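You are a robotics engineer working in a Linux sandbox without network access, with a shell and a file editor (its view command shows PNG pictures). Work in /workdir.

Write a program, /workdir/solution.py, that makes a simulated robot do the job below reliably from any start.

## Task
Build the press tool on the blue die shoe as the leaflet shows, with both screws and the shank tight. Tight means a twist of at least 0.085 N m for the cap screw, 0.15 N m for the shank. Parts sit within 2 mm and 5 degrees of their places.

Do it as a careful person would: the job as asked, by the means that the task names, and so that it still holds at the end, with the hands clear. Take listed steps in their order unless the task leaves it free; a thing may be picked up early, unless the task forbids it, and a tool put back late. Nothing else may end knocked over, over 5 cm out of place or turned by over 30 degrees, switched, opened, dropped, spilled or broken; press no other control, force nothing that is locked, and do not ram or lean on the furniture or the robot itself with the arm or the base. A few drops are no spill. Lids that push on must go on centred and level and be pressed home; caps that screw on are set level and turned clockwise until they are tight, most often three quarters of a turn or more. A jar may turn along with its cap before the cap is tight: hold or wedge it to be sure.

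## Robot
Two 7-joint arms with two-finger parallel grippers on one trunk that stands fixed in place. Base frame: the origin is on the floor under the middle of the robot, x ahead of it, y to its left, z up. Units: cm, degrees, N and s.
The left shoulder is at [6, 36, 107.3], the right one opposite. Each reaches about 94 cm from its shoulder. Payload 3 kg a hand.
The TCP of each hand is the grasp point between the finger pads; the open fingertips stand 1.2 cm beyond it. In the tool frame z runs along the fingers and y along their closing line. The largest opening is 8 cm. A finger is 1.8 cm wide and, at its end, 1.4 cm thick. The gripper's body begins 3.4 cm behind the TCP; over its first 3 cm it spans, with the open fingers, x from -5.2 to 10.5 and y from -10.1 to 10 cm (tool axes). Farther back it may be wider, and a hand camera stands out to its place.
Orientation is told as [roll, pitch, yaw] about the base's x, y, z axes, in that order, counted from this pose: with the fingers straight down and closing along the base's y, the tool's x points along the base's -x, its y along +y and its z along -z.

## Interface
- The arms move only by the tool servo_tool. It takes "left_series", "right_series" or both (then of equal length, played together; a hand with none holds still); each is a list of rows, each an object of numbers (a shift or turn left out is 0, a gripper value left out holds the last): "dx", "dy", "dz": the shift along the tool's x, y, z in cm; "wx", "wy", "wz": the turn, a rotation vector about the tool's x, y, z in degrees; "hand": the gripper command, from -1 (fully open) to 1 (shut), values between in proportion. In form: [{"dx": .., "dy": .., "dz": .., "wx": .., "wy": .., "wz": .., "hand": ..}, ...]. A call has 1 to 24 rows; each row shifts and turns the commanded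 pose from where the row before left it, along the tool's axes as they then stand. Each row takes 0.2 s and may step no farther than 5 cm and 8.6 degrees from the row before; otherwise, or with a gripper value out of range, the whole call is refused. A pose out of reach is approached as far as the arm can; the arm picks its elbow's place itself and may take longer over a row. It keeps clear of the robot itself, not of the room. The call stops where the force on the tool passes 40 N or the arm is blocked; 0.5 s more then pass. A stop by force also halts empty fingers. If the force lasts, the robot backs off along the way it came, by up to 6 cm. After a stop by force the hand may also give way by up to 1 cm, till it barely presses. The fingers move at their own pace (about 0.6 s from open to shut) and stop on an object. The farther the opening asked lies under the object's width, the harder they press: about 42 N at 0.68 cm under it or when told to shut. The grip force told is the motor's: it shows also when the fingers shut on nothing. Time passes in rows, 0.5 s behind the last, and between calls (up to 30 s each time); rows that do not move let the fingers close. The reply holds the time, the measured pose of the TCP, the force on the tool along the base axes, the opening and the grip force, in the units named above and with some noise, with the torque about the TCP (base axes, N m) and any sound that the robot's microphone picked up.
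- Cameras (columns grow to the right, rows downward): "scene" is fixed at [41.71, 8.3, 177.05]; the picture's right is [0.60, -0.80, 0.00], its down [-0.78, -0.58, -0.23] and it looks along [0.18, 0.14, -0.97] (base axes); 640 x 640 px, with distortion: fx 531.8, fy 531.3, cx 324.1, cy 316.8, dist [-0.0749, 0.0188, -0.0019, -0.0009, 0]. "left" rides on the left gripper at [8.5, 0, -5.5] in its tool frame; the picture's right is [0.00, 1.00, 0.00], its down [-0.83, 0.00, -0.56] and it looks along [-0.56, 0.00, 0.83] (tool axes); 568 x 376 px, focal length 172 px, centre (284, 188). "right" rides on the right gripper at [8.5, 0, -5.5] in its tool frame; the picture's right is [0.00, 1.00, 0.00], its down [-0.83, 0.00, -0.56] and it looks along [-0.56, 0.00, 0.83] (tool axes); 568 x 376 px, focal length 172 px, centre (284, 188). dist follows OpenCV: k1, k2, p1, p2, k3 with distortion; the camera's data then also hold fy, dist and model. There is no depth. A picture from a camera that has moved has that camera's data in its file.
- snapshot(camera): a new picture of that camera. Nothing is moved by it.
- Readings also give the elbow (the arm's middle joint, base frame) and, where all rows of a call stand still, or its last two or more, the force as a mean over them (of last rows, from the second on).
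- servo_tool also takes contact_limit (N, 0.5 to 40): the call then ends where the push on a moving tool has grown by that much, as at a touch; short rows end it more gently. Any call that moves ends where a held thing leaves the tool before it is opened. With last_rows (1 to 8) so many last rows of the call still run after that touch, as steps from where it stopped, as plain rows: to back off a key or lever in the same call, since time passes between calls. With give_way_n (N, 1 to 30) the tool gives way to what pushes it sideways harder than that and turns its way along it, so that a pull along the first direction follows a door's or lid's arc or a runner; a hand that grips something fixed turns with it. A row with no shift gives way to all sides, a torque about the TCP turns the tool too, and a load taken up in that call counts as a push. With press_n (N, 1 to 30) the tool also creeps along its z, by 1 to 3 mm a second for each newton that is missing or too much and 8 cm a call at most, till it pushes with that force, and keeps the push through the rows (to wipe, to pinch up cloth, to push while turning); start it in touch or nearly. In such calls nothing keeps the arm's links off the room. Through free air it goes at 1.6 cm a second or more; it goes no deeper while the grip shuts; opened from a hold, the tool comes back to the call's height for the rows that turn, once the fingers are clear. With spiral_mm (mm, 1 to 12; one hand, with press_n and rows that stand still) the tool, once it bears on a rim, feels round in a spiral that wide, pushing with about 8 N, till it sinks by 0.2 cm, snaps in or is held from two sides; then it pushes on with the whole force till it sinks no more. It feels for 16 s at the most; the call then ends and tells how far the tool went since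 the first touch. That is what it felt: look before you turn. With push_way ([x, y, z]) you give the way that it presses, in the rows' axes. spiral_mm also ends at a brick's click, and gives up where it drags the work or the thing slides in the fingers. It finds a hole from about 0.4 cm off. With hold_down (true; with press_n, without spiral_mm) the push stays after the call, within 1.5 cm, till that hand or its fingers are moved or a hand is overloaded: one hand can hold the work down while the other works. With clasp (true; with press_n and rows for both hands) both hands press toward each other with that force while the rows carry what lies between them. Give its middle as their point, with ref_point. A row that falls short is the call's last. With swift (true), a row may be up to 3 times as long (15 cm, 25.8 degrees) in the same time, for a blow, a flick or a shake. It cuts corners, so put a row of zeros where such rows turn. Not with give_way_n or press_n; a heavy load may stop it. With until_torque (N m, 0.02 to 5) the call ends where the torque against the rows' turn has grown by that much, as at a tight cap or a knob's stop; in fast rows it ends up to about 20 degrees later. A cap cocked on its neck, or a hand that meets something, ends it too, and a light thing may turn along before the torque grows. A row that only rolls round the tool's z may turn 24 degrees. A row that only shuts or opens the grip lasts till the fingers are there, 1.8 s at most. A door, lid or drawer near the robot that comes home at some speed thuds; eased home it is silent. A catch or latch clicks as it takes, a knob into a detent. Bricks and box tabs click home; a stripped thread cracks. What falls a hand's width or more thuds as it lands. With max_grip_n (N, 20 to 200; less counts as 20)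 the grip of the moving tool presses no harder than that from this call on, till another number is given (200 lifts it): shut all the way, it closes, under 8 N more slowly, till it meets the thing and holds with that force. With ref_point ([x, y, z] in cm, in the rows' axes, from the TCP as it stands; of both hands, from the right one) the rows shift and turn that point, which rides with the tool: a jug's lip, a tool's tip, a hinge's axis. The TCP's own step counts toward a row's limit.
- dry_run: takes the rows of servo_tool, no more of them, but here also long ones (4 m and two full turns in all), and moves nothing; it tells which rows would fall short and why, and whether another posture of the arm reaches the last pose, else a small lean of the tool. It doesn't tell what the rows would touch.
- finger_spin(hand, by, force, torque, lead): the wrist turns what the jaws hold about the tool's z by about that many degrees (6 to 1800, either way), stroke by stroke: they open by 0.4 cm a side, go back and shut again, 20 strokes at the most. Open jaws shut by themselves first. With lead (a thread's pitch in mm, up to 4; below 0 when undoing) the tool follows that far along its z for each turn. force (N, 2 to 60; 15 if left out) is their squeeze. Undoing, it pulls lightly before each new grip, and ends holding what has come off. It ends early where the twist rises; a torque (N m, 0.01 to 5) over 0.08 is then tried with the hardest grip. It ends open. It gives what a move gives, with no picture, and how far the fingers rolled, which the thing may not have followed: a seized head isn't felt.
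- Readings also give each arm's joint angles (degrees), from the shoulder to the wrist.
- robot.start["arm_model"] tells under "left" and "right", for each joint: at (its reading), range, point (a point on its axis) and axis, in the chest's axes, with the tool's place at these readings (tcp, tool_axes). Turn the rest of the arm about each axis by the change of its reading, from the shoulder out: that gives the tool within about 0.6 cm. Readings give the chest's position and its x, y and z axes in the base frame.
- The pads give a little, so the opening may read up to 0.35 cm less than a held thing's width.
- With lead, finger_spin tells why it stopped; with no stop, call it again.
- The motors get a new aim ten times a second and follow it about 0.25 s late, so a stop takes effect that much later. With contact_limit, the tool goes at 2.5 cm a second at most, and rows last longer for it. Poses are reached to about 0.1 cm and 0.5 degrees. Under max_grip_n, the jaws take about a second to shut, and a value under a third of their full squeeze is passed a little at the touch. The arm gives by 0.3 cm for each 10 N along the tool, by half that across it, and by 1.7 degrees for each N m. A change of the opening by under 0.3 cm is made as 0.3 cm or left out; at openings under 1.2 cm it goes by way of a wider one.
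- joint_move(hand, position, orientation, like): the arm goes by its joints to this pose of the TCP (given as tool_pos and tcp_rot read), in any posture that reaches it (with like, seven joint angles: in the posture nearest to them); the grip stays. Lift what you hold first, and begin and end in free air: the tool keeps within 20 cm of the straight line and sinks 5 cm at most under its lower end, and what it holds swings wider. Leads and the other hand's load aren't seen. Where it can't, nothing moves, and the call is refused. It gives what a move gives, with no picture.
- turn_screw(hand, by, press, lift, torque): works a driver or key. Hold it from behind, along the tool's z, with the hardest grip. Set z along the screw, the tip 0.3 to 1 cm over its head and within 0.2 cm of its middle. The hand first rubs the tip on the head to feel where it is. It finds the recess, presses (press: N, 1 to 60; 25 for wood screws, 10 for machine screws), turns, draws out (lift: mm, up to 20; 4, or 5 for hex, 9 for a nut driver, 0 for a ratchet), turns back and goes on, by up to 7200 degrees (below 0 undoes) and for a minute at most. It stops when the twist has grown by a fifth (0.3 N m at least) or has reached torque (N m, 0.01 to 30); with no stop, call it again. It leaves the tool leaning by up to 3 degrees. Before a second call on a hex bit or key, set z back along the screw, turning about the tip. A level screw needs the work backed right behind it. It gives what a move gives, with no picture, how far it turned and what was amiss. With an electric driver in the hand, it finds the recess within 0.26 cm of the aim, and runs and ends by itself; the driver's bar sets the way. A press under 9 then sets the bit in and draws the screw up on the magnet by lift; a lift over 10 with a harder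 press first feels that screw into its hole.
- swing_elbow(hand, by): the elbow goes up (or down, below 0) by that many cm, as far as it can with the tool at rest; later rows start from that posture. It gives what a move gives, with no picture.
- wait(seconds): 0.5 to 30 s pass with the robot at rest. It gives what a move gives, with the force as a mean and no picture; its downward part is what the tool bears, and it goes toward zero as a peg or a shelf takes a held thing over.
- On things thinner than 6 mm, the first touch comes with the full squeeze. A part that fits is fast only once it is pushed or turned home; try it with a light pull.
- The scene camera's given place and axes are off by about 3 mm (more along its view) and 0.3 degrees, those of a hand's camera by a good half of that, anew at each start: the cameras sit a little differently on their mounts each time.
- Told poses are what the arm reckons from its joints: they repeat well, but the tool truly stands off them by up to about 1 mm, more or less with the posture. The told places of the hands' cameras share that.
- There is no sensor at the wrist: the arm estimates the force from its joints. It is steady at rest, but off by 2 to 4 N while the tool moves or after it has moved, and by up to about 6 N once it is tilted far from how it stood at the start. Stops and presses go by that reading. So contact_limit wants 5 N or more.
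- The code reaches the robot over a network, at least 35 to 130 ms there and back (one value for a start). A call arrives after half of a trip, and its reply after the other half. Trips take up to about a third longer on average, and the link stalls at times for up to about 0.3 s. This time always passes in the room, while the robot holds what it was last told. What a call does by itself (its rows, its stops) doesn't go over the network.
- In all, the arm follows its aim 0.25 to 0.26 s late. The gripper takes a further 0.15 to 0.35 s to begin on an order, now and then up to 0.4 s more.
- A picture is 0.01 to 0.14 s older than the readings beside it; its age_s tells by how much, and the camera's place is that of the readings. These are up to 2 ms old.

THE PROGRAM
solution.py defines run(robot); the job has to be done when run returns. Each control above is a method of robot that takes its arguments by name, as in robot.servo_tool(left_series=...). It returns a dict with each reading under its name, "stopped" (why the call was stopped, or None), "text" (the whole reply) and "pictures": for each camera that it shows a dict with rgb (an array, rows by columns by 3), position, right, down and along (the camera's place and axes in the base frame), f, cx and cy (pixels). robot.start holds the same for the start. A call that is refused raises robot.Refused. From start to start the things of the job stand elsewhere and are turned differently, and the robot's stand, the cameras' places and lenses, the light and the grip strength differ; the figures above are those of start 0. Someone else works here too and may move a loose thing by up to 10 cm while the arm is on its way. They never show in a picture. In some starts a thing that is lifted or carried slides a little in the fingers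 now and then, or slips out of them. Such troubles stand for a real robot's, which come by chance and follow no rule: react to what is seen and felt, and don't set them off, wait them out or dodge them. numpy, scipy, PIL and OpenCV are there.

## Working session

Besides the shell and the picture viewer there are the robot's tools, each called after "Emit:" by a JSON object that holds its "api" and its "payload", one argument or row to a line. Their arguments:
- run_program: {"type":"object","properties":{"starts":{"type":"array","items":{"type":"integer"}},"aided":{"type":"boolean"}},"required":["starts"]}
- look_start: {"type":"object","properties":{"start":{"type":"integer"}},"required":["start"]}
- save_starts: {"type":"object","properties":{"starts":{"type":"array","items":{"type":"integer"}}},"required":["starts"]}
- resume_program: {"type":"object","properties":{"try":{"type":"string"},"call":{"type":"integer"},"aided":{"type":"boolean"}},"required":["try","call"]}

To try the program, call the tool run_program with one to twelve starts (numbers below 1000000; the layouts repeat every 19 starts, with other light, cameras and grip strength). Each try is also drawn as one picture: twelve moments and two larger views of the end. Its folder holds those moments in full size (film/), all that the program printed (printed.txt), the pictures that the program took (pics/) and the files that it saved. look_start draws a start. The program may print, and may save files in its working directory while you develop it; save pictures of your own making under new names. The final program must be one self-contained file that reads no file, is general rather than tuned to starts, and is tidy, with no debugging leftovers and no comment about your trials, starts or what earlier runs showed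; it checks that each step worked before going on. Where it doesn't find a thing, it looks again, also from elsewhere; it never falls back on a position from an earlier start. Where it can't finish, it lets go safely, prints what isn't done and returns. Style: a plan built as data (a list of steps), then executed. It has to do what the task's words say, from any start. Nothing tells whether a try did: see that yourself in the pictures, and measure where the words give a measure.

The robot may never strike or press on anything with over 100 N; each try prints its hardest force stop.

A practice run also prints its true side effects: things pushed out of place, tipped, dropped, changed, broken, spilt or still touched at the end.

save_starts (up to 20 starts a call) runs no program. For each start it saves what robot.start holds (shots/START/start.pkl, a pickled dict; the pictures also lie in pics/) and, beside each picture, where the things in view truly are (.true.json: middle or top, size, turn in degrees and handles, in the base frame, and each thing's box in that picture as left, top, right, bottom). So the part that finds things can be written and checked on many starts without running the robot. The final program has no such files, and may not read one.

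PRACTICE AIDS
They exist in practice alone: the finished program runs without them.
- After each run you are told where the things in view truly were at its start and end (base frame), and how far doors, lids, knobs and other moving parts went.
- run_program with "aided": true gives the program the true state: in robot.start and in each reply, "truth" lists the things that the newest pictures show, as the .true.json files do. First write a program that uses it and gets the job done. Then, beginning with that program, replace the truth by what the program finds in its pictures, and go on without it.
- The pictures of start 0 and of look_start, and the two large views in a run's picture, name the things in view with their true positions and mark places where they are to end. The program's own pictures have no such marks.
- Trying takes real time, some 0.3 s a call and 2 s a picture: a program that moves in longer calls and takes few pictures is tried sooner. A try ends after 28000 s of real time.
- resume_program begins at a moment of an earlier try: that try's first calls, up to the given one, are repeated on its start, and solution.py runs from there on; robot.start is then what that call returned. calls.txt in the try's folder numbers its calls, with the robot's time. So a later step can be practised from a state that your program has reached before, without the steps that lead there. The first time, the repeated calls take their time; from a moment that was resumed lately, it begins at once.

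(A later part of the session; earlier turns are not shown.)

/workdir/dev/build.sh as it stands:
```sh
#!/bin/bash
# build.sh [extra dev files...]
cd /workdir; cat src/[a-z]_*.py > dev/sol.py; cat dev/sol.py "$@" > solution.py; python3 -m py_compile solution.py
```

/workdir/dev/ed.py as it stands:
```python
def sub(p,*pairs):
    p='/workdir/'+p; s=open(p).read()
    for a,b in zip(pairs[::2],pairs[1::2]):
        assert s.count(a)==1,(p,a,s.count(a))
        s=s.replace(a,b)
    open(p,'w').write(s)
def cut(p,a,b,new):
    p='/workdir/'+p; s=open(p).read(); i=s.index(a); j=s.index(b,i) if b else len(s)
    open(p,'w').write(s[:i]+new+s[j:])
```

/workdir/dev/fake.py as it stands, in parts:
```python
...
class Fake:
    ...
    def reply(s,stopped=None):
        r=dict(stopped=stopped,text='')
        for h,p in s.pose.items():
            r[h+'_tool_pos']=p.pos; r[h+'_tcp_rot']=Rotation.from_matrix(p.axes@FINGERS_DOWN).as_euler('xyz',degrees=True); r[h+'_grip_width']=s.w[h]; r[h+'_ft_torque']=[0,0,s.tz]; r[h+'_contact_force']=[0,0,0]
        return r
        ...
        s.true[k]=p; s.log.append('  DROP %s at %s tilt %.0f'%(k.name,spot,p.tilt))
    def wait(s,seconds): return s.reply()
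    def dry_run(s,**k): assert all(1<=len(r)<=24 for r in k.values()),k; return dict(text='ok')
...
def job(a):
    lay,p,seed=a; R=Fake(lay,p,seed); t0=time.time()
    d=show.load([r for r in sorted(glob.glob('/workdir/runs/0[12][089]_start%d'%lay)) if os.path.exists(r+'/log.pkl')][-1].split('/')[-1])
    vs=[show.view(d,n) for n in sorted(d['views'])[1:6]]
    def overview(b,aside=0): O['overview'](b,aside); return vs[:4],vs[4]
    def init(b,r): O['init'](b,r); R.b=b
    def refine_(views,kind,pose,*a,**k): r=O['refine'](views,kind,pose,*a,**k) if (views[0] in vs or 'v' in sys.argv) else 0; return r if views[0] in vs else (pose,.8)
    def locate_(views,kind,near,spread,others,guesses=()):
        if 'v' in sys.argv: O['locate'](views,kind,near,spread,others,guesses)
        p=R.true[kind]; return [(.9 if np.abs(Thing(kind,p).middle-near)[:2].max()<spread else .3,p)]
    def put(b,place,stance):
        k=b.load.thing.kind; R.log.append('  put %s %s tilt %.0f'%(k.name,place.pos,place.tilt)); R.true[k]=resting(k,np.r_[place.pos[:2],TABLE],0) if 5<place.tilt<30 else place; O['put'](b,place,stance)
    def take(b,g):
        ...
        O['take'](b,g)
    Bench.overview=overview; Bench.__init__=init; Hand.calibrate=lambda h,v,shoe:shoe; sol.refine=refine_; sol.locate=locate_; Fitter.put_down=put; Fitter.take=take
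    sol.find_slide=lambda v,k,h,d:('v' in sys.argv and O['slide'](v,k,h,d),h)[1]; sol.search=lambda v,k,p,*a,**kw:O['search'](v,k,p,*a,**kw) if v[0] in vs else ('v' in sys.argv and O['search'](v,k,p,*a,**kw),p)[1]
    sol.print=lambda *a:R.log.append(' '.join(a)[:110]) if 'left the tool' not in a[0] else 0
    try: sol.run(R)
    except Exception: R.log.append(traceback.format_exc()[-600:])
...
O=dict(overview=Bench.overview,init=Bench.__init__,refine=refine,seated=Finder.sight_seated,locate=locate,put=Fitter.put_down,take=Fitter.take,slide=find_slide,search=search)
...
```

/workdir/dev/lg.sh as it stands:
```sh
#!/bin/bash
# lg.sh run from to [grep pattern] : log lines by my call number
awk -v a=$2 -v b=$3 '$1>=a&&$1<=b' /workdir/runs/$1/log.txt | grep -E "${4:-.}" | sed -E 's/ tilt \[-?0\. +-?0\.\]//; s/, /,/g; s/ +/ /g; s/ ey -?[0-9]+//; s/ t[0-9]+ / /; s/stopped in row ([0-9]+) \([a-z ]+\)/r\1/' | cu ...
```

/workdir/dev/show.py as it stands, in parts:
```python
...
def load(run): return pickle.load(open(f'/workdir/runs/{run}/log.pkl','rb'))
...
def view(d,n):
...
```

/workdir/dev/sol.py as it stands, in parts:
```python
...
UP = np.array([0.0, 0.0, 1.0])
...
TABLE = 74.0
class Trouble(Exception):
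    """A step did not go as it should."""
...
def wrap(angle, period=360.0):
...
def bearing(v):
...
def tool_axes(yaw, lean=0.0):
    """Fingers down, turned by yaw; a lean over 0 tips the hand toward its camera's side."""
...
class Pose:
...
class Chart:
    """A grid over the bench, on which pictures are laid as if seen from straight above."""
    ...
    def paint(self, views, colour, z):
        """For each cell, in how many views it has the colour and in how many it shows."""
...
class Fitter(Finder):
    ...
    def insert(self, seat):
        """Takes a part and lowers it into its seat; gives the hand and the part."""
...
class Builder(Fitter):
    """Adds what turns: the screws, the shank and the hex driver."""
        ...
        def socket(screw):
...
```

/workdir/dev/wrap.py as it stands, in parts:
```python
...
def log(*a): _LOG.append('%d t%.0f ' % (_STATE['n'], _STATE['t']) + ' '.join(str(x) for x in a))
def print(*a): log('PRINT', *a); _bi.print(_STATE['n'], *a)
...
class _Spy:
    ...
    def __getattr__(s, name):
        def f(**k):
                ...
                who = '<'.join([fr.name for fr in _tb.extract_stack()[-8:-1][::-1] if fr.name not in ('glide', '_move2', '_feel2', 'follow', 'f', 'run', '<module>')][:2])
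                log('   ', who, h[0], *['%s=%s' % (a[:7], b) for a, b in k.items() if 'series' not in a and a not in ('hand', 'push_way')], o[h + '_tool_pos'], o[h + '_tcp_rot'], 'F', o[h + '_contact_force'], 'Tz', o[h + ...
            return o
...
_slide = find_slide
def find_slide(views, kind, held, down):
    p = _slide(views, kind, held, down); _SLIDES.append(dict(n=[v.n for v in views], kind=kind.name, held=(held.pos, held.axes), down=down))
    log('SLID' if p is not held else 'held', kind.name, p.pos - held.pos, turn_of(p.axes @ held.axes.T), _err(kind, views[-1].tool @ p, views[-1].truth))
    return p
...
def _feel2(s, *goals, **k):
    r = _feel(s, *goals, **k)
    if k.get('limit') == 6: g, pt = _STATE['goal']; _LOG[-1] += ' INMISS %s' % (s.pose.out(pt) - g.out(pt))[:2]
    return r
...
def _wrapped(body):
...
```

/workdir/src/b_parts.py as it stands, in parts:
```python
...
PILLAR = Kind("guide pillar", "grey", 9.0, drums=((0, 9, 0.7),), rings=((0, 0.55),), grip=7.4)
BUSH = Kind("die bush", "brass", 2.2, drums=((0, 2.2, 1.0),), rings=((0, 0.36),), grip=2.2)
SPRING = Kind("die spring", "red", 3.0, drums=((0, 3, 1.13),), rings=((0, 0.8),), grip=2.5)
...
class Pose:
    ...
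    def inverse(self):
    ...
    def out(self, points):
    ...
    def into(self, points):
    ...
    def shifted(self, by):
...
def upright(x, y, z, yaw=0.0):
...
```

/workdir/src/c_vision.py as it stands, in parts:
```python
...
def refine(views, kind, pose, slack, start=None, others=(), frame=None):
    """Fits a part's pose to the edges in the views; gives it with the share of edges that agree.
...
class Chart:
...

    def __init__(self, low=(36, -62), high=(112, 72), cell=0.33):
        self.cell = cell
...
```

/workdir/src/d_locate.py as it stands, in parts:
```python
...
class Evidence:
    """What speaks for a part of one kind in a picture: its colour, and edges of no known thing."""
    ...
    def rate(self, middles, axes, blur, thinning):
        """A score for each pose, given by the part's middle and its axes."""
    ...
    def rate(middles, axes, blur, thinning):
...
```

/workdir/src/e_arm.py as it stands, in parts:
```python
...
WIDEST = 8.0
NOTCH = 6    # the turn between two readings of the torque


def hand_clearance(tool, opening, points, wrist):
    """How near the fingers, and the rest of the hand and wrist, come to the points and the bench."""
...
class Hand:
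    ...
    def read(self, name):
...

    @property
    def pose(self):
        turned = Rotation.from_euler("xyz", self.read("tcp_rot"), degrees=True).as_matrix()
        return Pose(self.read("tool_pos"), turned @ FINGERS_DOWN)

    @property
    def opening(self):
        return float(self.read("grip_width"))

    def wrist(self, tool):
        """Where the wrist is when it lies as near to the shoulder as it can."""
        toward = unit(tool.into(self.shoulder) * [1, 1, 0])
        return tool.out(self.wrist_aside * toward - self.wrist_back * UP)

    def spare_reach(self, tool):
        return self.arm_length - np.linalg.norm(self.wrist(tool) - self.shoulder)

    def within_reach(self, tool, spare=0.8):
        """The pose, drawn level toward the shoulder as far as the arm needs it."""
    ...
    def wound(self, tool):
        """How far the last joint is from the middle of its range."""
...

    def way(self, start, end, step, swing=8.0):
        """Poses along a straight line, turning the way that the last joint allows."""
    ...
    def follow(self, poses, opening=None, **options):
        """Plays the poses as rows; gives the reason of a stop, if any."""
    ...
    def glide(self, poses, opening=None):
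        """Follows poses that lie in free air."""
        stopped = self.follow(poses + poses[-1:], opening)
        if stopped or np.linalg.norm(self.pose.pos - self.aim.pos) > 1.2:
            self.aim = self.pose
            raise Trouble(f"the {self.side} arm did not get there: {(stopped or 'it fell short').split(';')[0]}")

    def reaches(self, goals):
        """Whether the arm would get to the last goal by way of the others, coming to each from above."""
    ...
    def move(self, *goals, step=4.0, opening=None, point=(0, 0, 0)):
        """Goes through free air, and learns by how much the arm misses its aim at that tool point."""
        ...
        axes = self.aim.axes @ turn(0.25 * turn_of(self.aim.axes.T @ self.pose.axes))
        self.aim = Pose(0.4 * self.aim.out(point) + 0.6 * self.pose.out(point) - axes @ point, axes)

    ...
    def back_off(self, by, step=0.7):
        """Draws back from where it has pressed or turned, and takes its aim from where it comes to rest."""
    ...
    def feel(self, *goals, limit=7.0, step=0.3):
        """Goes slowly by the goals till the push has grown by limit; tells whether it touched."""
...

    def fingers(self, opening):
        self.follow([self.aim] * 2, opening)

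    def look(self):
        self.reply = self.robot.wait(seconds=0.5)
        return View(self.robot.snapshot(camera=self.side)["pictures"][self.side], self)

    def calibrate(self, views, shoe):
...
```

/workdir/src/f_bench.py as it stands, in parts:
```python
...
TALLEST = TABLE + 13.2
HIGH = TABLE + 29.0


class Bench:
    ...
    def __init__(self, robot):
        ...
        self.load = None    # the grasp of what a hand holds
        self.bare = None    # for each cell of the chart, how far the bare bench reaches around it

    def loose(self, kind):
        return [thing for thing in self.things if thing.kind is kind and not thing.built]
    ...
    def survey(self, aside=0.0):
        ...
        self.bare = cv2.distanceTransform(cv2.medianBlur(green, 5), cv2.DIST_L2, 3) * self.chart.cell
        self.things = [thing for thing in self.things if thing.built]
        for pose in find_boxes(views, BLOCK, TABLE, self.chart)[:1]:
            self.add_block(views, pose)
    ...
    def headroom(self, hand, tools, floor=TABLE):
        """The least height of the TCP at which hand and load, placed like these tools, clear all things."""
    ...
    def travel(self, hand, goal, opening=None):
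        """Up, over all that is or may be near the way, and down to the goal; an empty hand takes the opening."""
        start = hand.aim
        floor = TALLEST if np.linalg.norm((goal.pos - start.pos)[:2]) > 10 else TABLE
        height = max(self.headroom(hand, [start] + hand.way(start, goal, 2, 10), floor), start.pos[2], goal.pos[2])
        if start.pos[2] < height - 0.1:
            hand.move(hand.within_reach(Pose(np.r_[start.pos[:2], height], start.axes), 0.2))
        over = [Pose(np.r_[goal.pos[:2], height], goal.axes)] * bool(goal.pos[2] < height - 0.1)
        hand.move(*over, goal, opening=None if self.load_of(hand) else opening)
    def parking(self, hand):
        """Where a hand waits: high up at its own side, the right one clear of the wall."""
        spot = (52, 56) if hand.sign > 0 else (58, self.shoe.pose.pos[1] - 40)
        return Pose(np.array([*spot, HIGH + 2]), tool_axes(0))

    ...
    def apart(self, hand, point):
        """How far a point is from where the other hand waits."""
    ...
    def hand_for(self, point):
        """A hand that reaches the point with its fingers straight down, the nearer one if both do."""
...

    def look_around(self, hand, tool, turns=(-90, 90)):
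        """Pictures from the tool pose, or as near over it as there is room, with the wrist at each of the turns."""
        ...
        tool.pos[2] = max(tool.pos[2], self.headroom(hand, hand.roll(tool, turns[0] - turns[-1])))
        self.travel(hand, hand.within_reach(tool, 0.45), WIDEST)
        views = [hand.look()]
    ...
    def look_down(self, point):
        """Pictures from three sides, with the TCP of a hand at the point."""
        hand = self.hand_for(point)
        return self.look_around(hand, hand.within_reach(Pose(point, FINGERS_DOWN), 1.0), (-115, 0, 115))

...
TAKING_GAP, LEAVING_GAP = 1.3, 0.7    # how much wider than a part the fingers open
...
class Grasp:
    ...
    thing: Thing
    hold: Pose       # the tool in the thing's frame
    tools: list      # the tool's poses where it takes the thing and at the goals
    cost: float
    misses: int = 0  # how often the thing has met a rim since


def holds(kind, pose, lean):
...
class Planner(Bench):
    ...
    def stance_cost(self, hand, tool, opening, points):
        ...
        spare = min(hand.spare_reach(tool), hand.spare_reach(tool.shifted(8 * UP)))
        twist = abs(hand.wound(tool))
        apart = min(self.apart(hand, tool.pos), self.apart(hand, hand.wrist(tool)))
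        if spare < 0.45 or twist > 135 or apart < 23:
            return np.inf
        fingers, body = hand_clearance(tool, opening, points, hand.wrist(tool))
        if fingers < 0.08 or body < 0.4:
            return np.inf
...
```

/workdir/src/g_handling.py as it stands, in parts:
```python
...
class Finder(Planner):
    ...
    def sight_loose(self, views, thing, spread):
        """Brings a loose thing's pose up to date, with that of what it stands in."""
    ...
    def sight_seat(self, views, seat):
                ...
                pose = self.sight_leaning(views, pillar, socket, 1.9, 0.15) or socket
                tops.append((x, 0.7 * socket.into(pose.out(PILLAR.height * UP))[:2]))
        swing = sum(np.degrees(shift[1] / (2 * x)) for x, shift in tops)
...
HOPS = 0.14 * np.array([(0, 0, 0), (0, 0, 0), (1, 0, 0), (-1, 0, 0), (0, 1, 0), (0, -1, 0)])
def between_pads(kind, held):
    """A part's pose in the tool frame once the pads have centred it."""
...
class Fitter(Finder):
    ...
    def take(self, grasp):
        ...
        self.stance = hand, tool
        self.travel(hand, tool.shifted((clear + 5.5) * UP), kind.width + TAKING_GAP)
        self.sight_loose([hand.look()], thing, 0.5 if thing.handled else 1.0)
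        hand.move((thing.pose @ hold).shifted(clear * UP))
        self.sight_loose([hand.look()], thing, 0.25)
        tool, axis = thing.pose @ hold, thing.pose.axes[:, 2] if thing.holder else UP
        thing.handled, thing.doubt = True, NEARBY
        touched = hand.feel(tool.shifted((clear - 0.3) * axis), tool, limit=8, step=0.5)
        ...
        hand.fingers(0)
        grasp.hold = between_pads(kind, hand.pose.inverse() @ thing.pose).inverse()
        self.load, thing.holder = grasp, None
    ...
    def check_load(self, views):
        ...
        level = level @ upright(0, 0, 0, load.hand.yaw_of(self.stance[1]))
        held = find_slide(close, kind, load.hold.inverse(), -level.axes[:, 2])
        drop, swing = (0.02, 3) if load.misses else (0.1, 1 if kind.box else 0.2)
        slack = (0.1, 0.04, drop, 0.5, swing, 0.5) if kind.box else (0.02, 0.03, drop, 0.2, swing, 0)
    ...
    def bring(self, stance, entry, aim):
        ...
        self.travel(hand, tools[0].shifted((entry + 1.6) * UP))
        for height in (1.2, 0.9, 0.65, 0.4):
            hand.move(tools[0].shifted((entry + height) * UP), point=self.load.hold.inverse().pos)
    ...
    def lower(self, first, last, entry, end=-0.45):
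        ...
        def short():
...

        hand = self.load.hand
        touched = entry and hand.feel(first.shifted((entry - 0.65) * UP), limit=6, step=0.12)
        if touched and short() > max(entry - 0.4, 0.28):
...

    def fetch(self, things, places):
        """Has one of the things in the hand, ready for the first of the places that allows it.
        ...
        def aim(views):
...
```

View /workdir/runs/024_start0/film.png

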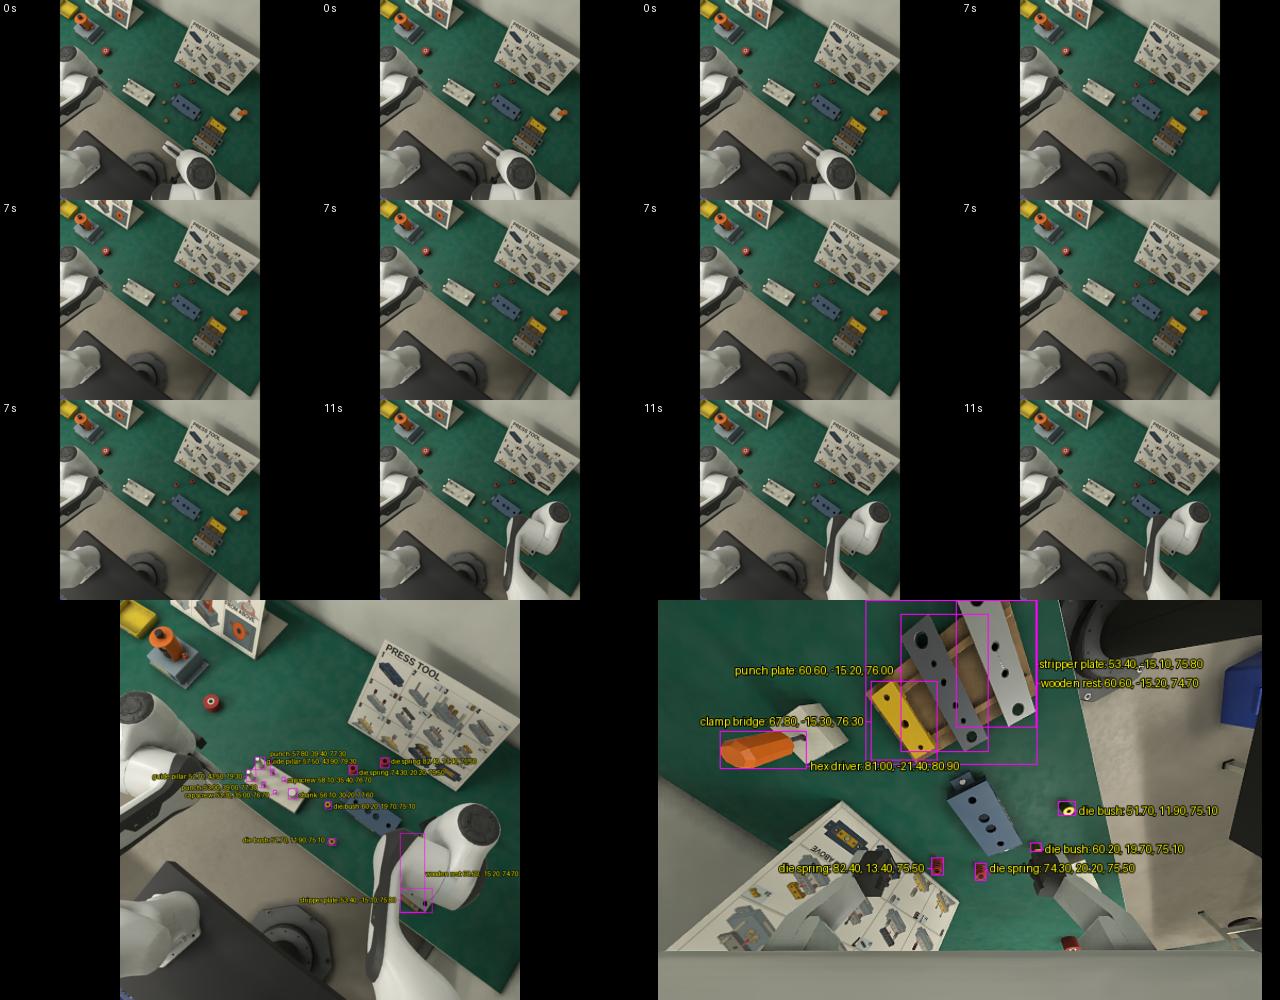

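```bash
cd /workdir
python3 - <<'E'
import sys; sys.path.insert(0,'dev')
from ed import *
sub('src/e_arm.py','''    def way(self, start, end, step, swing=8.0):''','''    @property
    def skew(self):
        """How far the upper arm has wandered from pointing inward, where the elbow is clear of the room."""
        angles = self.read("joint angles")
        return angles[0] - angles[2] + 25 * self.sign

    def unskew(self):
        """Brings the elbow back, with the tool at rest in free air."""
        like = self.read("joint angles")
        like[1] *= np.cos(np.radians(like[2]))
        facing = bearing(self.pose.pos - self.shoulder)
        like[[0, 2, 4]] = (facing - 25 * self.sign) / 2, (facing + 25 * self.sign) / 2, 0
        self.reply = self.robot.joint_move(hand=self.side, position=self.read("tool_pos").tolist(),
                                           orientation=self.read("tcp_rot").tolist(), like=like.tolist())
        self.aim = self.pose

    def way(self, start, end, step, swing=8.0):''')
sub('dev/wrap.py',"""'ey %.0f' % o[h + '_elbow'][1],""","""'ey %.0f J%d/%d/%d' % (o[h + '_elbow'][1], *o[h + '_joint angles'][:3]),""",
"""if 'series' not in a and a not in ('hand', 'push_way')""","""if 'series' not in a and a not in ('hand', 'push_way', 'like', 'position', 'orientation')""")
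sub('dev/lg.sh','s/ ey -?[0-9]+//','s/ ey -?[0-9]+( J[-0-9\\/]+)?//')
E
cat > dev/exp_elbow.py <<'E'

def body(robot):
    b = Builder(robot); _STATE['b'] = b
    def show(tag, h): print(tag, h.side[0], 't%.1f' % h.reply['time_s'], h.pose.pos, 'ey %.0f' % h.read('elbow')[1], 'skew %.0f' % h.skew, np.round(h.read('joint angles')), h.reply['stopped'])
    for h in b.hands[::-1]:
        P = Pose(np.array([58, 34 * h.sign, 105.]), tool_axes(0)); W = Pose(np.array([66., 5 * h.sign, 103]), tool_axes(-60 * h.sign))
        h.move(W); show('work', h)
        h.unskew(); show('reset', h)
        like = h.read('joint angles') + np.array([30, 0, -35, 0, 0, 0, 0]) * -h.sign
        h.reply = robot.joint_move(hand=h.side, position=h.read("tool_pos").tolist(), orientation=h.read("tcp_rot").tolist(), like=like.tolist()); h.aim = h.pose; show('skewed', h)
        h.unskew(); show('reset', h)
        print([l for l in h.reply['text'].split('\n') if l.split(':')[0] not in robot.start])
        h.move(h.within_reach(Pose(np.array([80., -5 * h.sign, 103]), tool_axes(-20 * h.sign, 14)), .2)); show('far', h)
        h.unskew(); show('reset', h)
        h.move(P); show('park', h)
        h.unskew(); show('reset', h)
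        h.move(Pose(np.array([49., 30 * h.sign, 95]), tool_axes(-90 * h.sign))); show('near', h)
        h.move(W); show('work', h)
        h.move(P); show('park', h)
run = _wrapped(body)
E
dev/build.sh dev/wrap.py dev/exp_elbow.py
```

```text
(no output)
```

Emit:
{"api": "run_program", "payload": {
  "starts": [20],
  "aided": true
}}

```text
start 20: the program ran to its end; ended at 48 s after 25 calls; force stops 0; side effects: none; picture: runs/025_start20/film.png
truly, at the start (base frame, cm): guide pillar middle [66.1, 29.0, 79.3], turned -104.0 degrees; die bush middle [61.9, 40.3, 75.1], turned 64.0 degrees; die spring middle [81.5, 27.1, 75.5], turned -108.0 degrees; punch middle [65.0, 24.6, 77.3], turned -104.0 degrees; guide pillar middle [61.5, 30.2, 79.3], turned -104.0 degrees; die bush middle [47.6, 0.9, 75.1], turned 65.0 degrees; die spring middle [51.7, 9.4, 75.5], turned -118.0 degrees; punch middle [60.4, 25.8, 77.3], turned -104.0 degrees; stripper plate middle [48.8, -33.4, 75.8], turned -84.0 degrees; punch plate middle [56.0, -32.6, 76.0], turned -84.0 degrees; clamp bridge middle [63.1, -31.9, 76.3], turned -84.0 degrees; cap screw middle [64.0, 20.7, 76.7], turned -104.0 degrees; cap screw middle [59.4, 21.9, 76.7], turned -104.0 degrees; shank middle [60.5, 16.5, 77.6], turned -104.0 degrees; hex driver middle [68.8, -16.2, 80.9], turned -128.0 degrees; driver stand middle [69.0, -16.3, 76.0], turned -128.0 degrees
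truly, at the end (base frame, cm): guide pillar middle [66.1, 29.0, 79.3], turned -104.0 degrees; die bush middle [61.9, 40.3, 75.1], turned 64.0 degrees; die spring middle [81.5, 27.1, 75.5], turned -108.0 degrees; punch middle [65.0, 24.6, 77.3], turned -104.0 degrees; guide pillar middle [61.5, 30.2, 79.3], turned -104.0 degrees; die bush middle [47.6, 0.9, 75.1], turned 65.0 degrees; die spring middle [51.7, 9.4, 75.5], turned -118.0 degrees; punch middle [60.4, 25.8, 77.3], turned -104.0 degrees; stripper plate middle [48.8, -33.4, 75.8], turned -84.0 degrees; punch plate middle [56.0, -32.6, 76.0], turned -84.0 degrees; clamp bridge middle [63.1, -31.9, 76.3], turned -84.0 degrees; cap screw middle [64.0, 20.7, 76.7], turned -104.0 degrees; cap screw middle [59.4, 21.9, 76.7], turned -104.0 degrees; shank middle [60.5, 16.5, 77.6], turned -104.0 degrees; hex driver middle [68.8, -16.2, 80.9], turned -128.0 degrees; wooden rest middle [56.0, -32.6, 74.7], turned -84.0 degrees
1 work r t2.6 [ 65.94  -4.99 102.99] ey -29 skew -25 [ 15.  25.  15.  91.  -7.  65. -29.] None
2 reset r t3.7 [ 65.94  -4.94 102.97] ey -27 skew -5 [ 24.  24.   4.  91.  -2.  64. -32.] None
3 skewed r t5.2 [ 65.9  -4.9 103. ] ey -23 skew 45 [ 47.  26. -23.  91.  11.  65. -39.] None
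4 reset r t6.4 [ 65.93  -4.94 103.03] ey -26 skew 11 [ 31.  24.  -5.  92.   2.  64. -34.] None
4 []
5 far r t8.8 [ 79.3    4.72 102.9 ] ey -20 skew 18 [ 33.  60. -10.  36.   6.  71.   8.] None
6 reset r t9.8 [ 79.31   4.71 102.92] ey -20 skew 8 [30. 60. -2. 36. -1. 71. 10.] None
7 park r t13.5 [ 57.99 -33.98 104.98] ey -36 skew 3 [ 15.  -4. -13. 126.  -1.  57.   3.] None
8 reset r t14.3 [ 57.99 -34.   104.99] ey -36 skew 3 [ 15.  -4. -13. 126.  -1.  57.   3.] None
9 near r t17.6 [ 48.99 -29.9   94.98] ey -37 skew 10 [ 22.  -9. -14. 148.  -3.  40. -79.] None
10 work r t20.4 [ 66.02  -5.   102.91] ey -26 skew 10 [ 31.  25.  -4.  91.   2.  65. -34.] None
11 park r t23.1 [ 58.05 -34.02 105.01] ey -36 skew 12 [ 20.  -3. -17. 125.  -1.  58.   3.] None
12 work l t25.9 [ 66.06   5.04 102.97] ey 29 skew 26 [ 16.  25.  14.  91.  -7.  65. -28.] None
13 reset l t27.0 [ 66.05   5.09 102.95] ey 30 skew 3 [  5.  27.  27.  91. -13.  66. -25.] None
14 skewed l t28.4 [ 66.04   5.09 102.91] ey 34 skew -35 [-11.  33.  48.  90. -26.  69. -17.] None
15 reset l t29.7 [ 66.05   5.07 102.91] ey 30 skew 2 [  5.  27.  28.  91. -14.  66. -24.] None
15 []
16 far l t32.1 [ 79.34  -4.64 102.97] ey 21 skew 33 [ 24.  60.  16.  36. -17.  72.  14.] None
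17 reset l t33.5 [ 79.33  -4.59 102.93] ey 22 skew 3 [ 17.  64.  38.  34. -38.  75.  18.] None
18 park l t37.1 [ 57.96  33.98 104.96] ey 34 skew -72 [-48.  -5.  49. 126.   5.  58.  -1.] None
19 reset l t39.0 [ 57.95  33.98 104.96] ey 35 skew 0 [-11.  -4.  13. 126.   1.  57.   2.] None
20 near l t42.4 [49.06 29.99 95.01] ey 35 skew 12 [ -2.  -8.  11. 148.   2.  40. -83.] None
21 work l t45.1 [ 65.97   4.92 103.03] ey 29 skew 20 [ 13.  25.  18.  91.  -8.  66. -28.] None
22 park l t47.9 [ 58.01  34.08 104.95] ey 36 skew 20 [ -2.  -3.   4. 126.   0.  57.   2.] None
```

```bash
cd /workdir && cat > dev/t_end.py <<'E'
import sys,glob,os; sys.path.insert(0,'/workdir/dev')
from show import *
ch=Chart((20,-82),(125,72))
for r in sorted(glob.glob('/workdir/runs/0[12][0389]_start*')):
    if not os.path.exists(r+'/log.pkl') or r.split('/')[-1]<'018': continue
    d=load(r.split('/')[-1]); vs=[view(d,n) for n in sorted(d['views'])[1:5]]
    shoe=[t for s in d['steps'] for t in s['things'] if t[0]=='die shoe']
    if not shoe: continue
    g=cv2.medianBlur((ch.paint(vs,'green',TABLE)[0]>.5).astype(np.uint8),5); bare=cv2.distanceTransform(g,cv2.DIST_L2,3)*ch.cell
    P=ch.xy[bare>3]; s=shoe[-1][1]
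    print(r[-11:],np.round(s[:2]),'mat x from %.1f to %.1f, y from %.1f'%(P[:,0].min()-3-s[0],P[:,0].max()+3-s[0],P[:,1].min()-3-s[1]))
E
python3 dev/t_end.py
```

```text
/018_start0 [66.  7.] mat x from -20.7 to 48.7, y from -61.3
/018_start1 [61. -3.] mat x from -20.9 to 49.2, y from -61.9
/018_start3 [61.  2.] mat x from -20.4 to 49.6, y from -61.7
019_start10 [71. -8.] mat x from -20.8 to 48.6, y from -60.9
019_start13 [76. -3.] mat x from -20.8 to 51.9, y from -61.2
019_start14 [76.  7.] mat x from -21.2 to 51.8, y from -62.9
/019_start2 [ 71. -13.] mat x from -20.9 to 49.4, y from -60.8
/019_start4 [ 66. -13.] mat x from -20.9 to 48.8, y from -61.4
/019_start5 [71.  7.] mat x from -20.8 to 49.2, y from -62.0
/019_start6 [ 61. -13.] mat x from -20.7 to 48.7, y from -61.7
/019_start7 [61.  2.] mat x from -20.5 to 48.9, y from -61.2
/019_start8 [61.  2.] mat x from -21.2 to 48.5, y from -61.3
/019_start9 [ 66. -13.] mat x from -21.0 to 48.4, y from -60.9
020_start11 [66.  2.] mat x from -20.9 to 48.5, y from -61.6
020_start12 [71.  7.] mat x from -21.0 to 48.4, y from -61.7
020_start15 [56. -8.] mat x from -18.2 to 48.5, y from -61.2
020_start16 [71.  2.] mat x from -21.0 to 48.7, y from -61.2
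020_start17 [56.  7.] mat x from -18.2 to 48.6, y from -61.9
020_start18 [71. -8.] mat x from -21.6 to 48.8, y from -61.4
023_start19 [66.  7.] mat x from -21.0 to 49.4, y from -62.4
023_start20 [61. -3.] mat x from -20.9 to 48.5, y from -61.8
023_start21 [ 71. -13.] mat x from -20.6 to 48.7, y from -61.4
023_start22 [61.  2.] mat x from -20.6 to 49.5, y from -62.2
023_start24 [71.  7.] mat x from -20.7 to 48.4, y from -61.3
023_start25 [ 61. -13.] mat x from -21.2 to 49.8, y from -62.1
023_start27 [61.  2.] mat x from -21.0 to 49.4, y from -62.5
023_start31 [71.  7.] mat x from -21.3 to 49.4, y from -62.0
023_start32 [76. -3.] mat x from -20.7 to 48.6, y from -61.3
023_start33 [76.  7.] mat x from -20.7 to 52.0, y from -61.3
```

```bash
cd /workdir && python3 - <<'E'
import sys; sys.path.insert(0,'dev')
from ed import *
sub('src/c_vision.py','low=(36, -62)','low=(36, -80)')
cut('src/e_arm.py','''    @property
    def skew(self):''','''    def way(self''','''    @property
    def skewed(self):
        """Whether the shoulder has wandered so far that the elbow may swing out."""
        angles = self.read("joint angles")
        return abs(angles[0] - angles[2] - INWARD) > 20

    def unskew(self):
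        """Brings the shoulder back, with the tool at rest in free air."""
        like, facing = self.read("joint angles"), -self.sign * bearing(self.pose.pos - self.shoulder)
        like[1] *= np.cos(np.radians(like[2]))
        like[[0, 2, 4]] = (facing + INWARD) / 2, (facing - INWARD) / 2, 0
        self.reply = self.robot.joint_move(hand=self.side, position=self.read("tool_pos").tolist(),
                                           orientation=self.read("tcp_rot").tolist(), like=like.tolist())
        self.aim = self.pose
        self.check_arrival()

''')
sub('src/e_arm.py','''NOTCH = 6    # the turn between two readings of the torque
''','''NOTCH = 6      # the turn between two readings of the torque
INWARD = 25    # the first joint's reading less the third's, with the upper arm pointing at the work
''','''        stopped = self.follow(poses + poses[-1:], opening)
        if stopped or''','''        self.follow(poses + poses[-1:], opening)
        self.check_arrival()

    def check_arrival(self):
        stopped = self.reply["stopped"]
        if stopped or''',
'''    def fingers(self, opening):
        self.follow([self.aim] * 2, opening)
''','''    def fingers(self, opening):
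        """Opens or shuts the fingers, from a little higher up where they rub."""
        for _ in range(3):
            if not self.follow([self.aim] * 2, opening):
                return
            self.back_off(0.2 * UP)
''','''Pose(0.4 * self.aim.out(point) + 0.6 * self.pose.out(point) - axes @ point, axes)''','''Pose(0.6 * self.aim.out(point) + 0.4 * self.pose.out(point) - axes @ point, axes)''')
sub('src/f_bench.py','''        self.bare = None    # for each cell of the chart, how far the bare bench reaches around it
''','''        self.bare = None    # for each cell of the chart, how far the bare bench reaches around it
        self.wall = -50.0   # the y at which the bench ends on the right; this near until it has been seen
''','''        self.things = [thing for thing in self.things if thing.built]
''','''        self.wall = self.chart.xy[self.bare > 3, 1].min(initial=0) - 3
        self.things = [thing for thing in self.things if thing.built]
''','''        floor = TALLEST if np.linalg.norm((goal.pos - start.pos)[:2]) > 10 else TABLE
        height = max(self.headroom(hand, [start] + hand.way(start, goal, 2, 10), floor), start.pos[2], goal.pos[2])
        if start.pos[2] < height - 0.1:
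            hand.move(hand.within_reach(Pose(np.r_[start.pos[:2], height], start.axes), 0.2))
''','''        far = np.linalg.norm((goal.pos - start.pos)[:2]) > 10
        skewed = far and hand.skewed
        height = self.headroom(hand, [start] + hand.way(start, goal, 2, 10), TALLEST if far else TABLE)
        height = max(height + 5 * skewed, start.pos[2], goal.pos[2])
        if start.pos[2] < height - 0.1:
            hand.move(hand.within_reach(Pose(np.r_[start.pos[:2], height], start.axes), 0.2))
        if skewed:
            with suppress(self.robot.Refused):
                hand.unskew()
''','''        spot = (52, 56) if hand.sign > 0 else (58, self.shoe.pose.pos[1] - 40)
''','''        spot = (52, 56) if hand.sign > 0 else (58, self.wall + 22)
''','''        hand = self.hand_for(point)
        return self.look_around(''','''        point = np.maximum(point, (0, self.wall + WALL_ROOM, 0))
        hand = self.hand_for(point)
        return self.look_around(''','''HIGH = TABLE + 29.0
''','''HIGH = TABLE + 29.0
WALL_ROOM = 17.0    # how far the TCP and the wrist stay from the wall, for the forearm's sake
''','''        apart = min(self.apart(hand, tool.pos), self.apart(hand, hand.wrist(tool)))
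        if spare < 0.45 or twist > 135 or apart < 23:
            return np.inf
        fingers, body = hand_clearance(tool, opening, points, hand.wrist(tool))
''','''        apart = min(self.apart(hand, tool.pos), self.apart(hand, wrist))
        if spare < 0.45 or twist > 135 or apart < 23 or min(tool.pos[1], wrist[1]) < self.wall + WALL_ROOM:
            return np.inf
        fingers, body = hand_clearance(tool, opening, points, wrist)
''','''        twist = abs(hand.wound(tool))
''','''        twist, wrist = abs(hand.wound(tool)), hand.wrist(tool)
''','''    def look_around(self, hand, tool, turns=(-90, 90)):''','''    def look_around(self, hand, tool, turns=(-90, 90), opening=WIDEST):''',
'''hand.within_reach(tool, 0.45), WIDEST)''','''hand.within_reach(tool, 0.45), opening)''')
sub('src/b_parts.py','rings=((0, 0.36),), grip=2.2)','rings=((0, 0.36),), grip=2.35)')
cut('src/d_locate.py','def find_slide(',None,'''def find_slide(views, kind, held, down, knocked):
    """A part's pose, all in the tool frame: held, unless all the views show plainly that it has slid.

    A round part looks alike whether it has sunk or swung; only a knock makes it swing.
    """
    def support(pose):
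        return refine(views, kind, pose, (0.03, 0.03, 0.03, 0.3, 0.3, 0), frame=upright(0, 0, 0))[1]

    drops, swings = np.arange(-0.9, 2.4, 0.1), np.arange(-24, 25)
    if kind.box:
        grid = np.arange(-2.4, 2.5, 0.15), drops, swings[::2]
    else:
        grid = ([0], [0], swings) if knocked else ([0], drops, [0])
    aside, drop, swing = map(np.ravel, np.meshgrid(*grid))
    turns = Rotation.from_rotvec(np.outer(swing, [0, 1, 0]), degrees=True).as_matrix()
    middles = turns @ held.out(kind.height / 2 * UP) + np.c_[aside, drop] @ [np.cross([0, 1, 0], down), down]
    axes = turns @ held.axes
    scores = np.min([Evidence(view, kind, ()).rate(middles, axes, 1.0, 1) for view in views], 0)
    change = np.linalg.norm([2 * aside, drop, swing / 2], axis=0)
    best = np.argmax(scores - 0.02 * change)
    slid = Pose(middles[best] - kind.height / 2 * axes[best, :, 2], axes[best])
    plain = scores[best] > scores[change < 0.15].max() + 0.05 and support(slid) > support(held) + 0.05
    return slid if plain else held
''')
sub('src/g_handling.py','(x, 0.7 * socket.into(','(x, socket.into(',
'''        self.travel(hand, tool.shifted((clear + 5.5) * UP), kind.width + TAKING_GAP)
        self.sight_loose([hand.look()], thing, 0.5 if thing.handled else 1.0)
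        hand.move((thing.pose @ hold).shifted(clear * UP))
        self.sight_loose([hand.look()], thing, 0.25)
        tool, axis = thing.pose @ hold, thing.pose.axes[:, 2] if thing.holder else UP
''','''        self.travel(hand, tool.shifted((clear + 5.5) * UP), kind.width + TAKING_GAP)
        self.sight_loose([hand.look()], thing, 0.5 if thing.handled else 1.0)
        self.sight_loose(self.look_around(hand, (thing.pose @ hold).shifted(clear * UP)), thing, 0.25)
        tool, axis = thing.pose @ hold, thing.pose.axes[:, 2] if thing.holder else UP
        self.travel(hand, tool.shifted(clear * UP), kind.width + TAKING_GAP)
''','-level.axes[:, 2])','-level.axes[:, 2], load.misses > 0)',
'''(0.02, 3) if load.misses else (0.1, 1 if kind.box else 0.2)''','''(0.02, 3) if load.misses and not kind.reversible else (0.1, 1 if kind.box else 0.2)''',
'''(1.2, 0.9, 0.65, 0.4)''','''(1.0, 0.65, 0.4)''')
cut('src/g_handling.py','''        hand = self.load.hand
        touched = entry''','''    def fetch(''','''        load, hand = self.load, self.load.hand
        limit = 10 if load.thing.kind.reversible else 6
        touched = entry and hand.feel(first.shifted((entry - 0.65) * UP), limit=limit, step=0.12)
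        if not touched or short() < max(entry - 0.4, 0.28):
            for hop in HOPS:
                hand.feel(last.shifted(hop + end * UP))
                if short() < max(end, 0) + 0.3 or not entry:
                    return
                hand.follow([hand.aim.shifted(0.4 * UP)] * 2 + [last.shifted(hop + (short() + 0.3) * UP)])
            if entry - short() > 1.2 - 0.3 * min(load.misses, 3):
                return
            load.hold = load.first_hold
        elif short() > entry + 0.25:
            load.hold = (hand.pose @ load.hold.inverse()).shifted((entry - short()) * UP).inverse() @ hand.pose
        load.misses += 1
        hand.back_off((max(entry - short(), 0) + 2) * UP)
        raise Trouble(f"the {load.thing.kind.name} does not go in")

    def let_go(self):
        hand = self.load.hand
        self.load = None
        hand.fingers(hand.opening + 0.1 + LEAVING_GAP)
        hand.back_off(3.5 * UP)

''')
sub('src/g_handling.py','grasp.hold = between_pads(','grasp.hold = grasp.first_hold = between_pads(')
sub('src/f_bench.py','''    hold: Pose       # the tool in the thing's frame
    tools: list      # the tool's poses where it takes the thing and at the goals
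    cost: float
    misses: int = 0  # how often the thing has met a rim since
''','''    hold: Pose                # the tool in the thing's frame
    tools: list               # the tool's poses where it takes the thing and at the goals
    cost: float
    first_hold: Pose = None   # the hold as it was when the fingers shut
    misses: int = 0           # how often the thing has met a rim since
''','''    def look_around(self, hand, tool, turns=(-90, 90), opening=WIDEST):''','''    def look_around(self, hand, tool, turns=(-90, 90)):''',
'''hand.within_reach(tool, 0.45), opening)''','''hand.within_reach(tool, 0.45), WIDEST)''')
sub('dev/wrap.py','''def find_slide(views, kind, held, down):
    p = _slide(views, kind, held, down);''','''def find_slide(views, kind, held, down, knocked):
    p = _slide(views, kind, held, down, knocked);''',"k.get('limit') == 6","k.get('step') == 0.12")
sub('dev/fake.py',"lambda v,k,h,d:('v' in sys.argv and O['slide'](v,k,h,d),h)[1]","lambda v,k,h,d,kn:('v' in sys.argv and O['slide'](v,k,h,d,kn) and O['slide'](v,k,h,d,True),h)[1]",
"r[h+'_contact_force']=[0,0,0]","r[h+'_contact_force']=[0,0,0]; r[h+'_joint angles']=s.rng.normal(0,20,7)+[25,0,0,0,0,0,0]",
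"    def wait(s,","    def joint_move(s,hand,position,orientation,like): return s.reply()\n    def wait(s,")
E
dev/build.sh dev/wrap.py && python3 dev/fake.py 0,14 0 0 v
```

```text
layout 0 ok drops 0 calls 497 28s
  put hex driver [ 81.2 -21.1  74.5] tilt 0
layout 14 ok drops 0 calls 541 30s
  take die bush left cost 19.6 lean [-34, -34]
  put die bush [63.7 11.1 74. ] tilt 0
  take die spring left cost 9.9 lean [26, 26]
  put die spring [61.7  3.2 74. ] tilt 0
  take die bush left cost 2.9 lean [0, 0]
  take die bush left cost 9.1 lean [-7, -8]
  take stripper plate right cost 13.4 lean [14, 14]
  take die spring left cost 2.8 lean [0, 0]
  take hex driver right cost 14.3 lean [26, 26, 26]
  put hex driver [ 90.8 -19.9  74.5] tilt 0
```

```bash
cd /workdir && timeout 570 python3 dev/fake.py all 0.1 1 q
```

```text
layout 0 FAIL drops 4 calls 306 26s
  DROP punch at [71.2  2.2 74. ] tilt 86
put in the right punch: the punch cannot be brought from where it is
Not done: put in the right punch; put in the clamp bridge; put in the left cap screw; put in the right cap scr
layout 1 FAIL drops 2 calls 181 18s
  DROP stripper plate at [49.9 -2.8 74. ] tilt 0
put in the stripper plate: the stripper plate cannot be brought from where it is
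Not done: put in the stripper plate; put in the left die spring; put in the right die spring; put in the punch
layout 2 FAIL drops 1 calls 136 33s
  DROP die bush at [ 86.  -14.9  74. ] tilt 90
put in the right die bush: the die bush cannot be brought from where it is
Not done: put in the right die bush; put in the stripper plate; put in the left die spring; put in the right d
layout 3 FAIL drops 2 calls 172 16s
  DROP stripper plate at [50.7  4.8 74. ] tilt 0
put in the stripper plate: the stripper plate cannot be brought from where it is
Not done: put in the stripper plate; put in the left die spring; put in the right die spring; put in the punch
layout 4 FAIL drops 4 calls 307 36s
  DROP punch at [58.2 -8.1 74. ] tilt 86
put in the right punch: the punch cannot be brought from where it is
Not done: put in the right punch; put in the clamp bridge; put in the left cap screw; put in the right cap scr
layout 5 FAIL drops 4 calls 566 57s
  DROP hex driver at [77.8 10.6 74. ] tilt 90
tighten the left cap screw: the hex driver cannot be brought from where it is
Not done: tighten the left cap screw; tighten the right cap screw; put the hex driver back; put in the shank; 
layout 6 ok drops 3 calls 578 23s
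layout 7 FAIL drops 1 calls 129 12s
  DROP stripper plate at [ 52.9 -13.1  74. ] tilt 0
put in the stripper plate: the stripper plate cannot be brought from where it is
Not done: put in the stripper plate; put in the left die spring; put in the right die spring; put in the punch
layout 8 FAIL drops 1 calls 36 85s
  DROP guide pillar at [55.5  0.4 74. ] tilt 90
put in the left guide pillar: the guide pillar cannot be brought from where it is
Not done: put in the left guide pillar; put in the right guide pillar; put in the left die bush; put in the ri
layout 9 FAIL drops 2 calls 158 14s
  DROP stripper plate at [ 52.3 -39.3  74. ] tilt 0
put in the stripper plate: the stripper plate cannot be brought from where it is
Not done: put in the stripper plate; put in the left die spring; put in the right die spring; put in the punch
layout 10 ok drops 0 calls 522 13s
layout 11 FAIL drops 4 calls 193 22s
  DROP stripper plate at [54.  -5.5 74. ] tilt 0
put in the stripper plate: the stripper plate cannot be brought from where it is
Not done: put in the stripper plate; put in the left die spring; put in the right die spring; put in the punch
layout 12 FAIL drops 2 calls 449 21s
  DROP hex driver at [92.2 -6.1 74. ] tilt 90
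tighten the left cap screw: the hex driver cannot be brought from where it is
Not done: tighten the left cap screw; tighten the right cap screw; put the hex driver back; put in the shank; 
layout 13 ok drops 0 calls 550 16s
layout 14 ok drops 1 calls 562 14s
layout 15 FAIL drops 2 calls 229 15s
  DROP punch plate at [ 50.9 -29.1  74. ] tilt 0
put in the punch plate: the punch plate cannot be brought from where it is
Not done: put in the punch plate; put in the left punch; put in the right punch; put in the clamp bridge; put 
layout 16 FAIL drops 3 calls 492 22s
  DROP shank at [63.4  5.1 74. ] tilt 90
put in the shank: the shank cannot be brought from where it is
Not done: put in the shank; run down the shank; tighten the shank; square up the tool
layout 17 ok drops 2 calls 544 15s
layout 18 ok drops 1 calls 545 17s
```

```bash
cd /workdir && grep -n "GAP" src/*.py && cat dev/exp_drop.py dev/drops.py
```

```text
src/f_bench.py:217:TAKING_GAP, LEAVING_GAP = 1.3, 0.7    # how much wider than a part the fingers open
src/f_bench.py:287:                for pose, gap in [(start, TAKING_GAP)] + [(goal, LEAVING_GAP) for goal in goals]:
src/g_handling.py:189:        self.travel(hand, tool.shifted((clear + 5.5) * UP), kind.width + TAKING_GAP)
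src/g_handling.py:193:        self.travel(hand, tool.shifted(clear * UP), kind.width + TAKING_GAP)
src/g_handling.py:279:        hand.fingers(hand.opening + 0.1 + LEAVING_GAP)
src/g_handling.py:289:                cost, stance = self.best_stance(self.load.hand, self.load.thing, place, self.load.hold, LEAVING_GAP)
src/h_screws.py:30:            self.travel(hand, tool.shifted(3 * UP), BRIDGE.width + TAKING_GAP)
src/h_screws.py:35:            hand.fingers(BRIDGE.width + TAKING_GAP)

def _body(robot):
    b = Builder(robot); rng = np.random.default_rng(int(abs(robot.start['left_tool_pos'][0] * 1000)))
    step(b, 'find'); b.find_all(); step(b, 'cal'); b.calibrate()
    seats = STACK + SCREWS + [TOP]; used = {}
    for seat in seats:
        try:
            step(b, str(seat)); place = b.shoe.pose @ seat.on(SHOE); kind = seat.kind
            grasps = [g for t in b.loose(kind) if (g := b.plan_grasp(t))]
            if not grasps: continue
            g = min(grasps, key=lambda g: g.cost); hand = g.hand; home = g.thing.pose
            b.take(g)
            top = 76.4 if kind is PILLAR else 83.5
            z = top + max(kind.grip, 1.2) + 2.5
            a = hand.aim; up = Pose(np.r_[a.pos[:2], max(z, a.pos[2] + 1)], a.axes); over = Pose(np.r_[place.pos[:2], up.pos[2]], a.axes)
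            poses = [hand.within_reach(p) for p in hand.way(a, up, 2.5) + hand.way(up, over, 2.5)]
            k = int(rng.integers(0, max(min(len(poses) - 3, 8), 1)))
            rows = []
            for j, p in enumerate(poses[:k + 4]):
                c = hand.aim.inverse() @ p; hand.aim = p
                rows.append(dict(zip(("dx", "dy", "dz"), c.pos.tolist()), **({'hand': 1 - 2 * (kind.width + 0.6) / 8} if j >= k else {})))
            hand.reply = robot.servo_tool(**{hand.side + '_series': rows}); hand.aim = hand.pose
            b.load = None; b.things.remove(g.thing); spot = hand.pose.pos
            hand.move(hand.within_reach(hand.aim.shifted(3 * UP)))
            ns = []
            for yaw in (-120, 0, 120):
                ax = tool_axes(hand.easy_yaw(spot) + yaw)
                b.travel(hand, hand.within_reach(Pose(np.r_[spot[:2], 90], ax), 1.5), opening=8); v = hand.look(); ns.append(v.n)
            step(b, 'DROP'); _STEPS[-1].update(kind=kind.name, spot=spot, views=ns, home=(home.pos, home.axes))
        except Trouble as t:
            log('TROUBLE', t)
            if b.load:
                b.load.hand.fingers(8); b.things.remove(b.load.thing); b.load = None
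    step(b, 'end'); b.overview()
run = _wrapped(_body)
import sys,glob; sys.path.insert(0,'/workdir/dev')
from show import *
np.set_printoptions(precision=2, suppress=True, linewidth=200)
def drops(pat='020_*'):
    for r in sorted(glob.glob('/workdir/runs/'+pat)):
        r=r.split('/')[-1]; d=load(r); prev=[]
        for s in d['steps']:
            if s['name']!='DROP': continue
            kind=KINDS[s['kind']]; th=things(s['things']); known=[t.pose.out([0,0,kind.height/2]) for t in th if t.kind is kind]+[c for k,c in prev if k is kind]
            T={}
            for n in s['views']:
                for t in d['views'][n]['truth']: T[t['name'],tuple(np.round(t['centre']))]=t
            c=[t for t in T.values() if t['name']==kind.name]
            if not c: continue
            t=max(c,key=lambda t:min([np.linalg.norm(k-t['centre']) for k in known]+[99]))
            prev.append((kind,np.array(t['centre'])))
            home=Pose(*s['home']); athome=np.linalg.norm(home.out([0,0,kind.height/2])-t['centre'])<.6 and t['tilt']<10
            yield dict(run=r,d=d,kind=kind,things=th,views=s['views'],truth=t,spot=s['spot'],home=home,athome=athome,all=list(T.values()),leaflets=[Pose(*p) for p in s['leaflets']])
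if __name__=='__main__':
    ims=[]
    for e in drops():
        t=e['truth']
        if e['athome'] or (e['kind'] in (BUSH,SPRING) and t['tilt']<5): continue
        vs=[view(e['d'],n) for n in e['views']]; c=np.array(t['centre'])
        v=max(vs,key=lambda v:v.shows(c[None])[0]*unit(v.camera.pos-c)[2])
        g=np.arange(-9,9,.09); P=np.dstack([*np.meshgrid(-g,-g)[::-1],np.zeros((len(g),)*2)])+c
        im=sample(v.rgb,v.project(P),cv2.INTER_CUBIC).clip(0,255).astype(np.uint8).copy()
        cv2.putText(im,'%s %d %s t%d'%(e['run'][9:],e['views'][0],e['kind'].name[-6:],t['tilt']),(2,12),0,.42,(255,0,255)); ims.append(im)
    while len(ims)%8: ims.append(0*ims[0])
    cv2.imwrite('/tmp/o.png',np.vstack([np.hstack(ims[i:i+8]) for i in range(0,len(ims),8)])[...,::-1])
```

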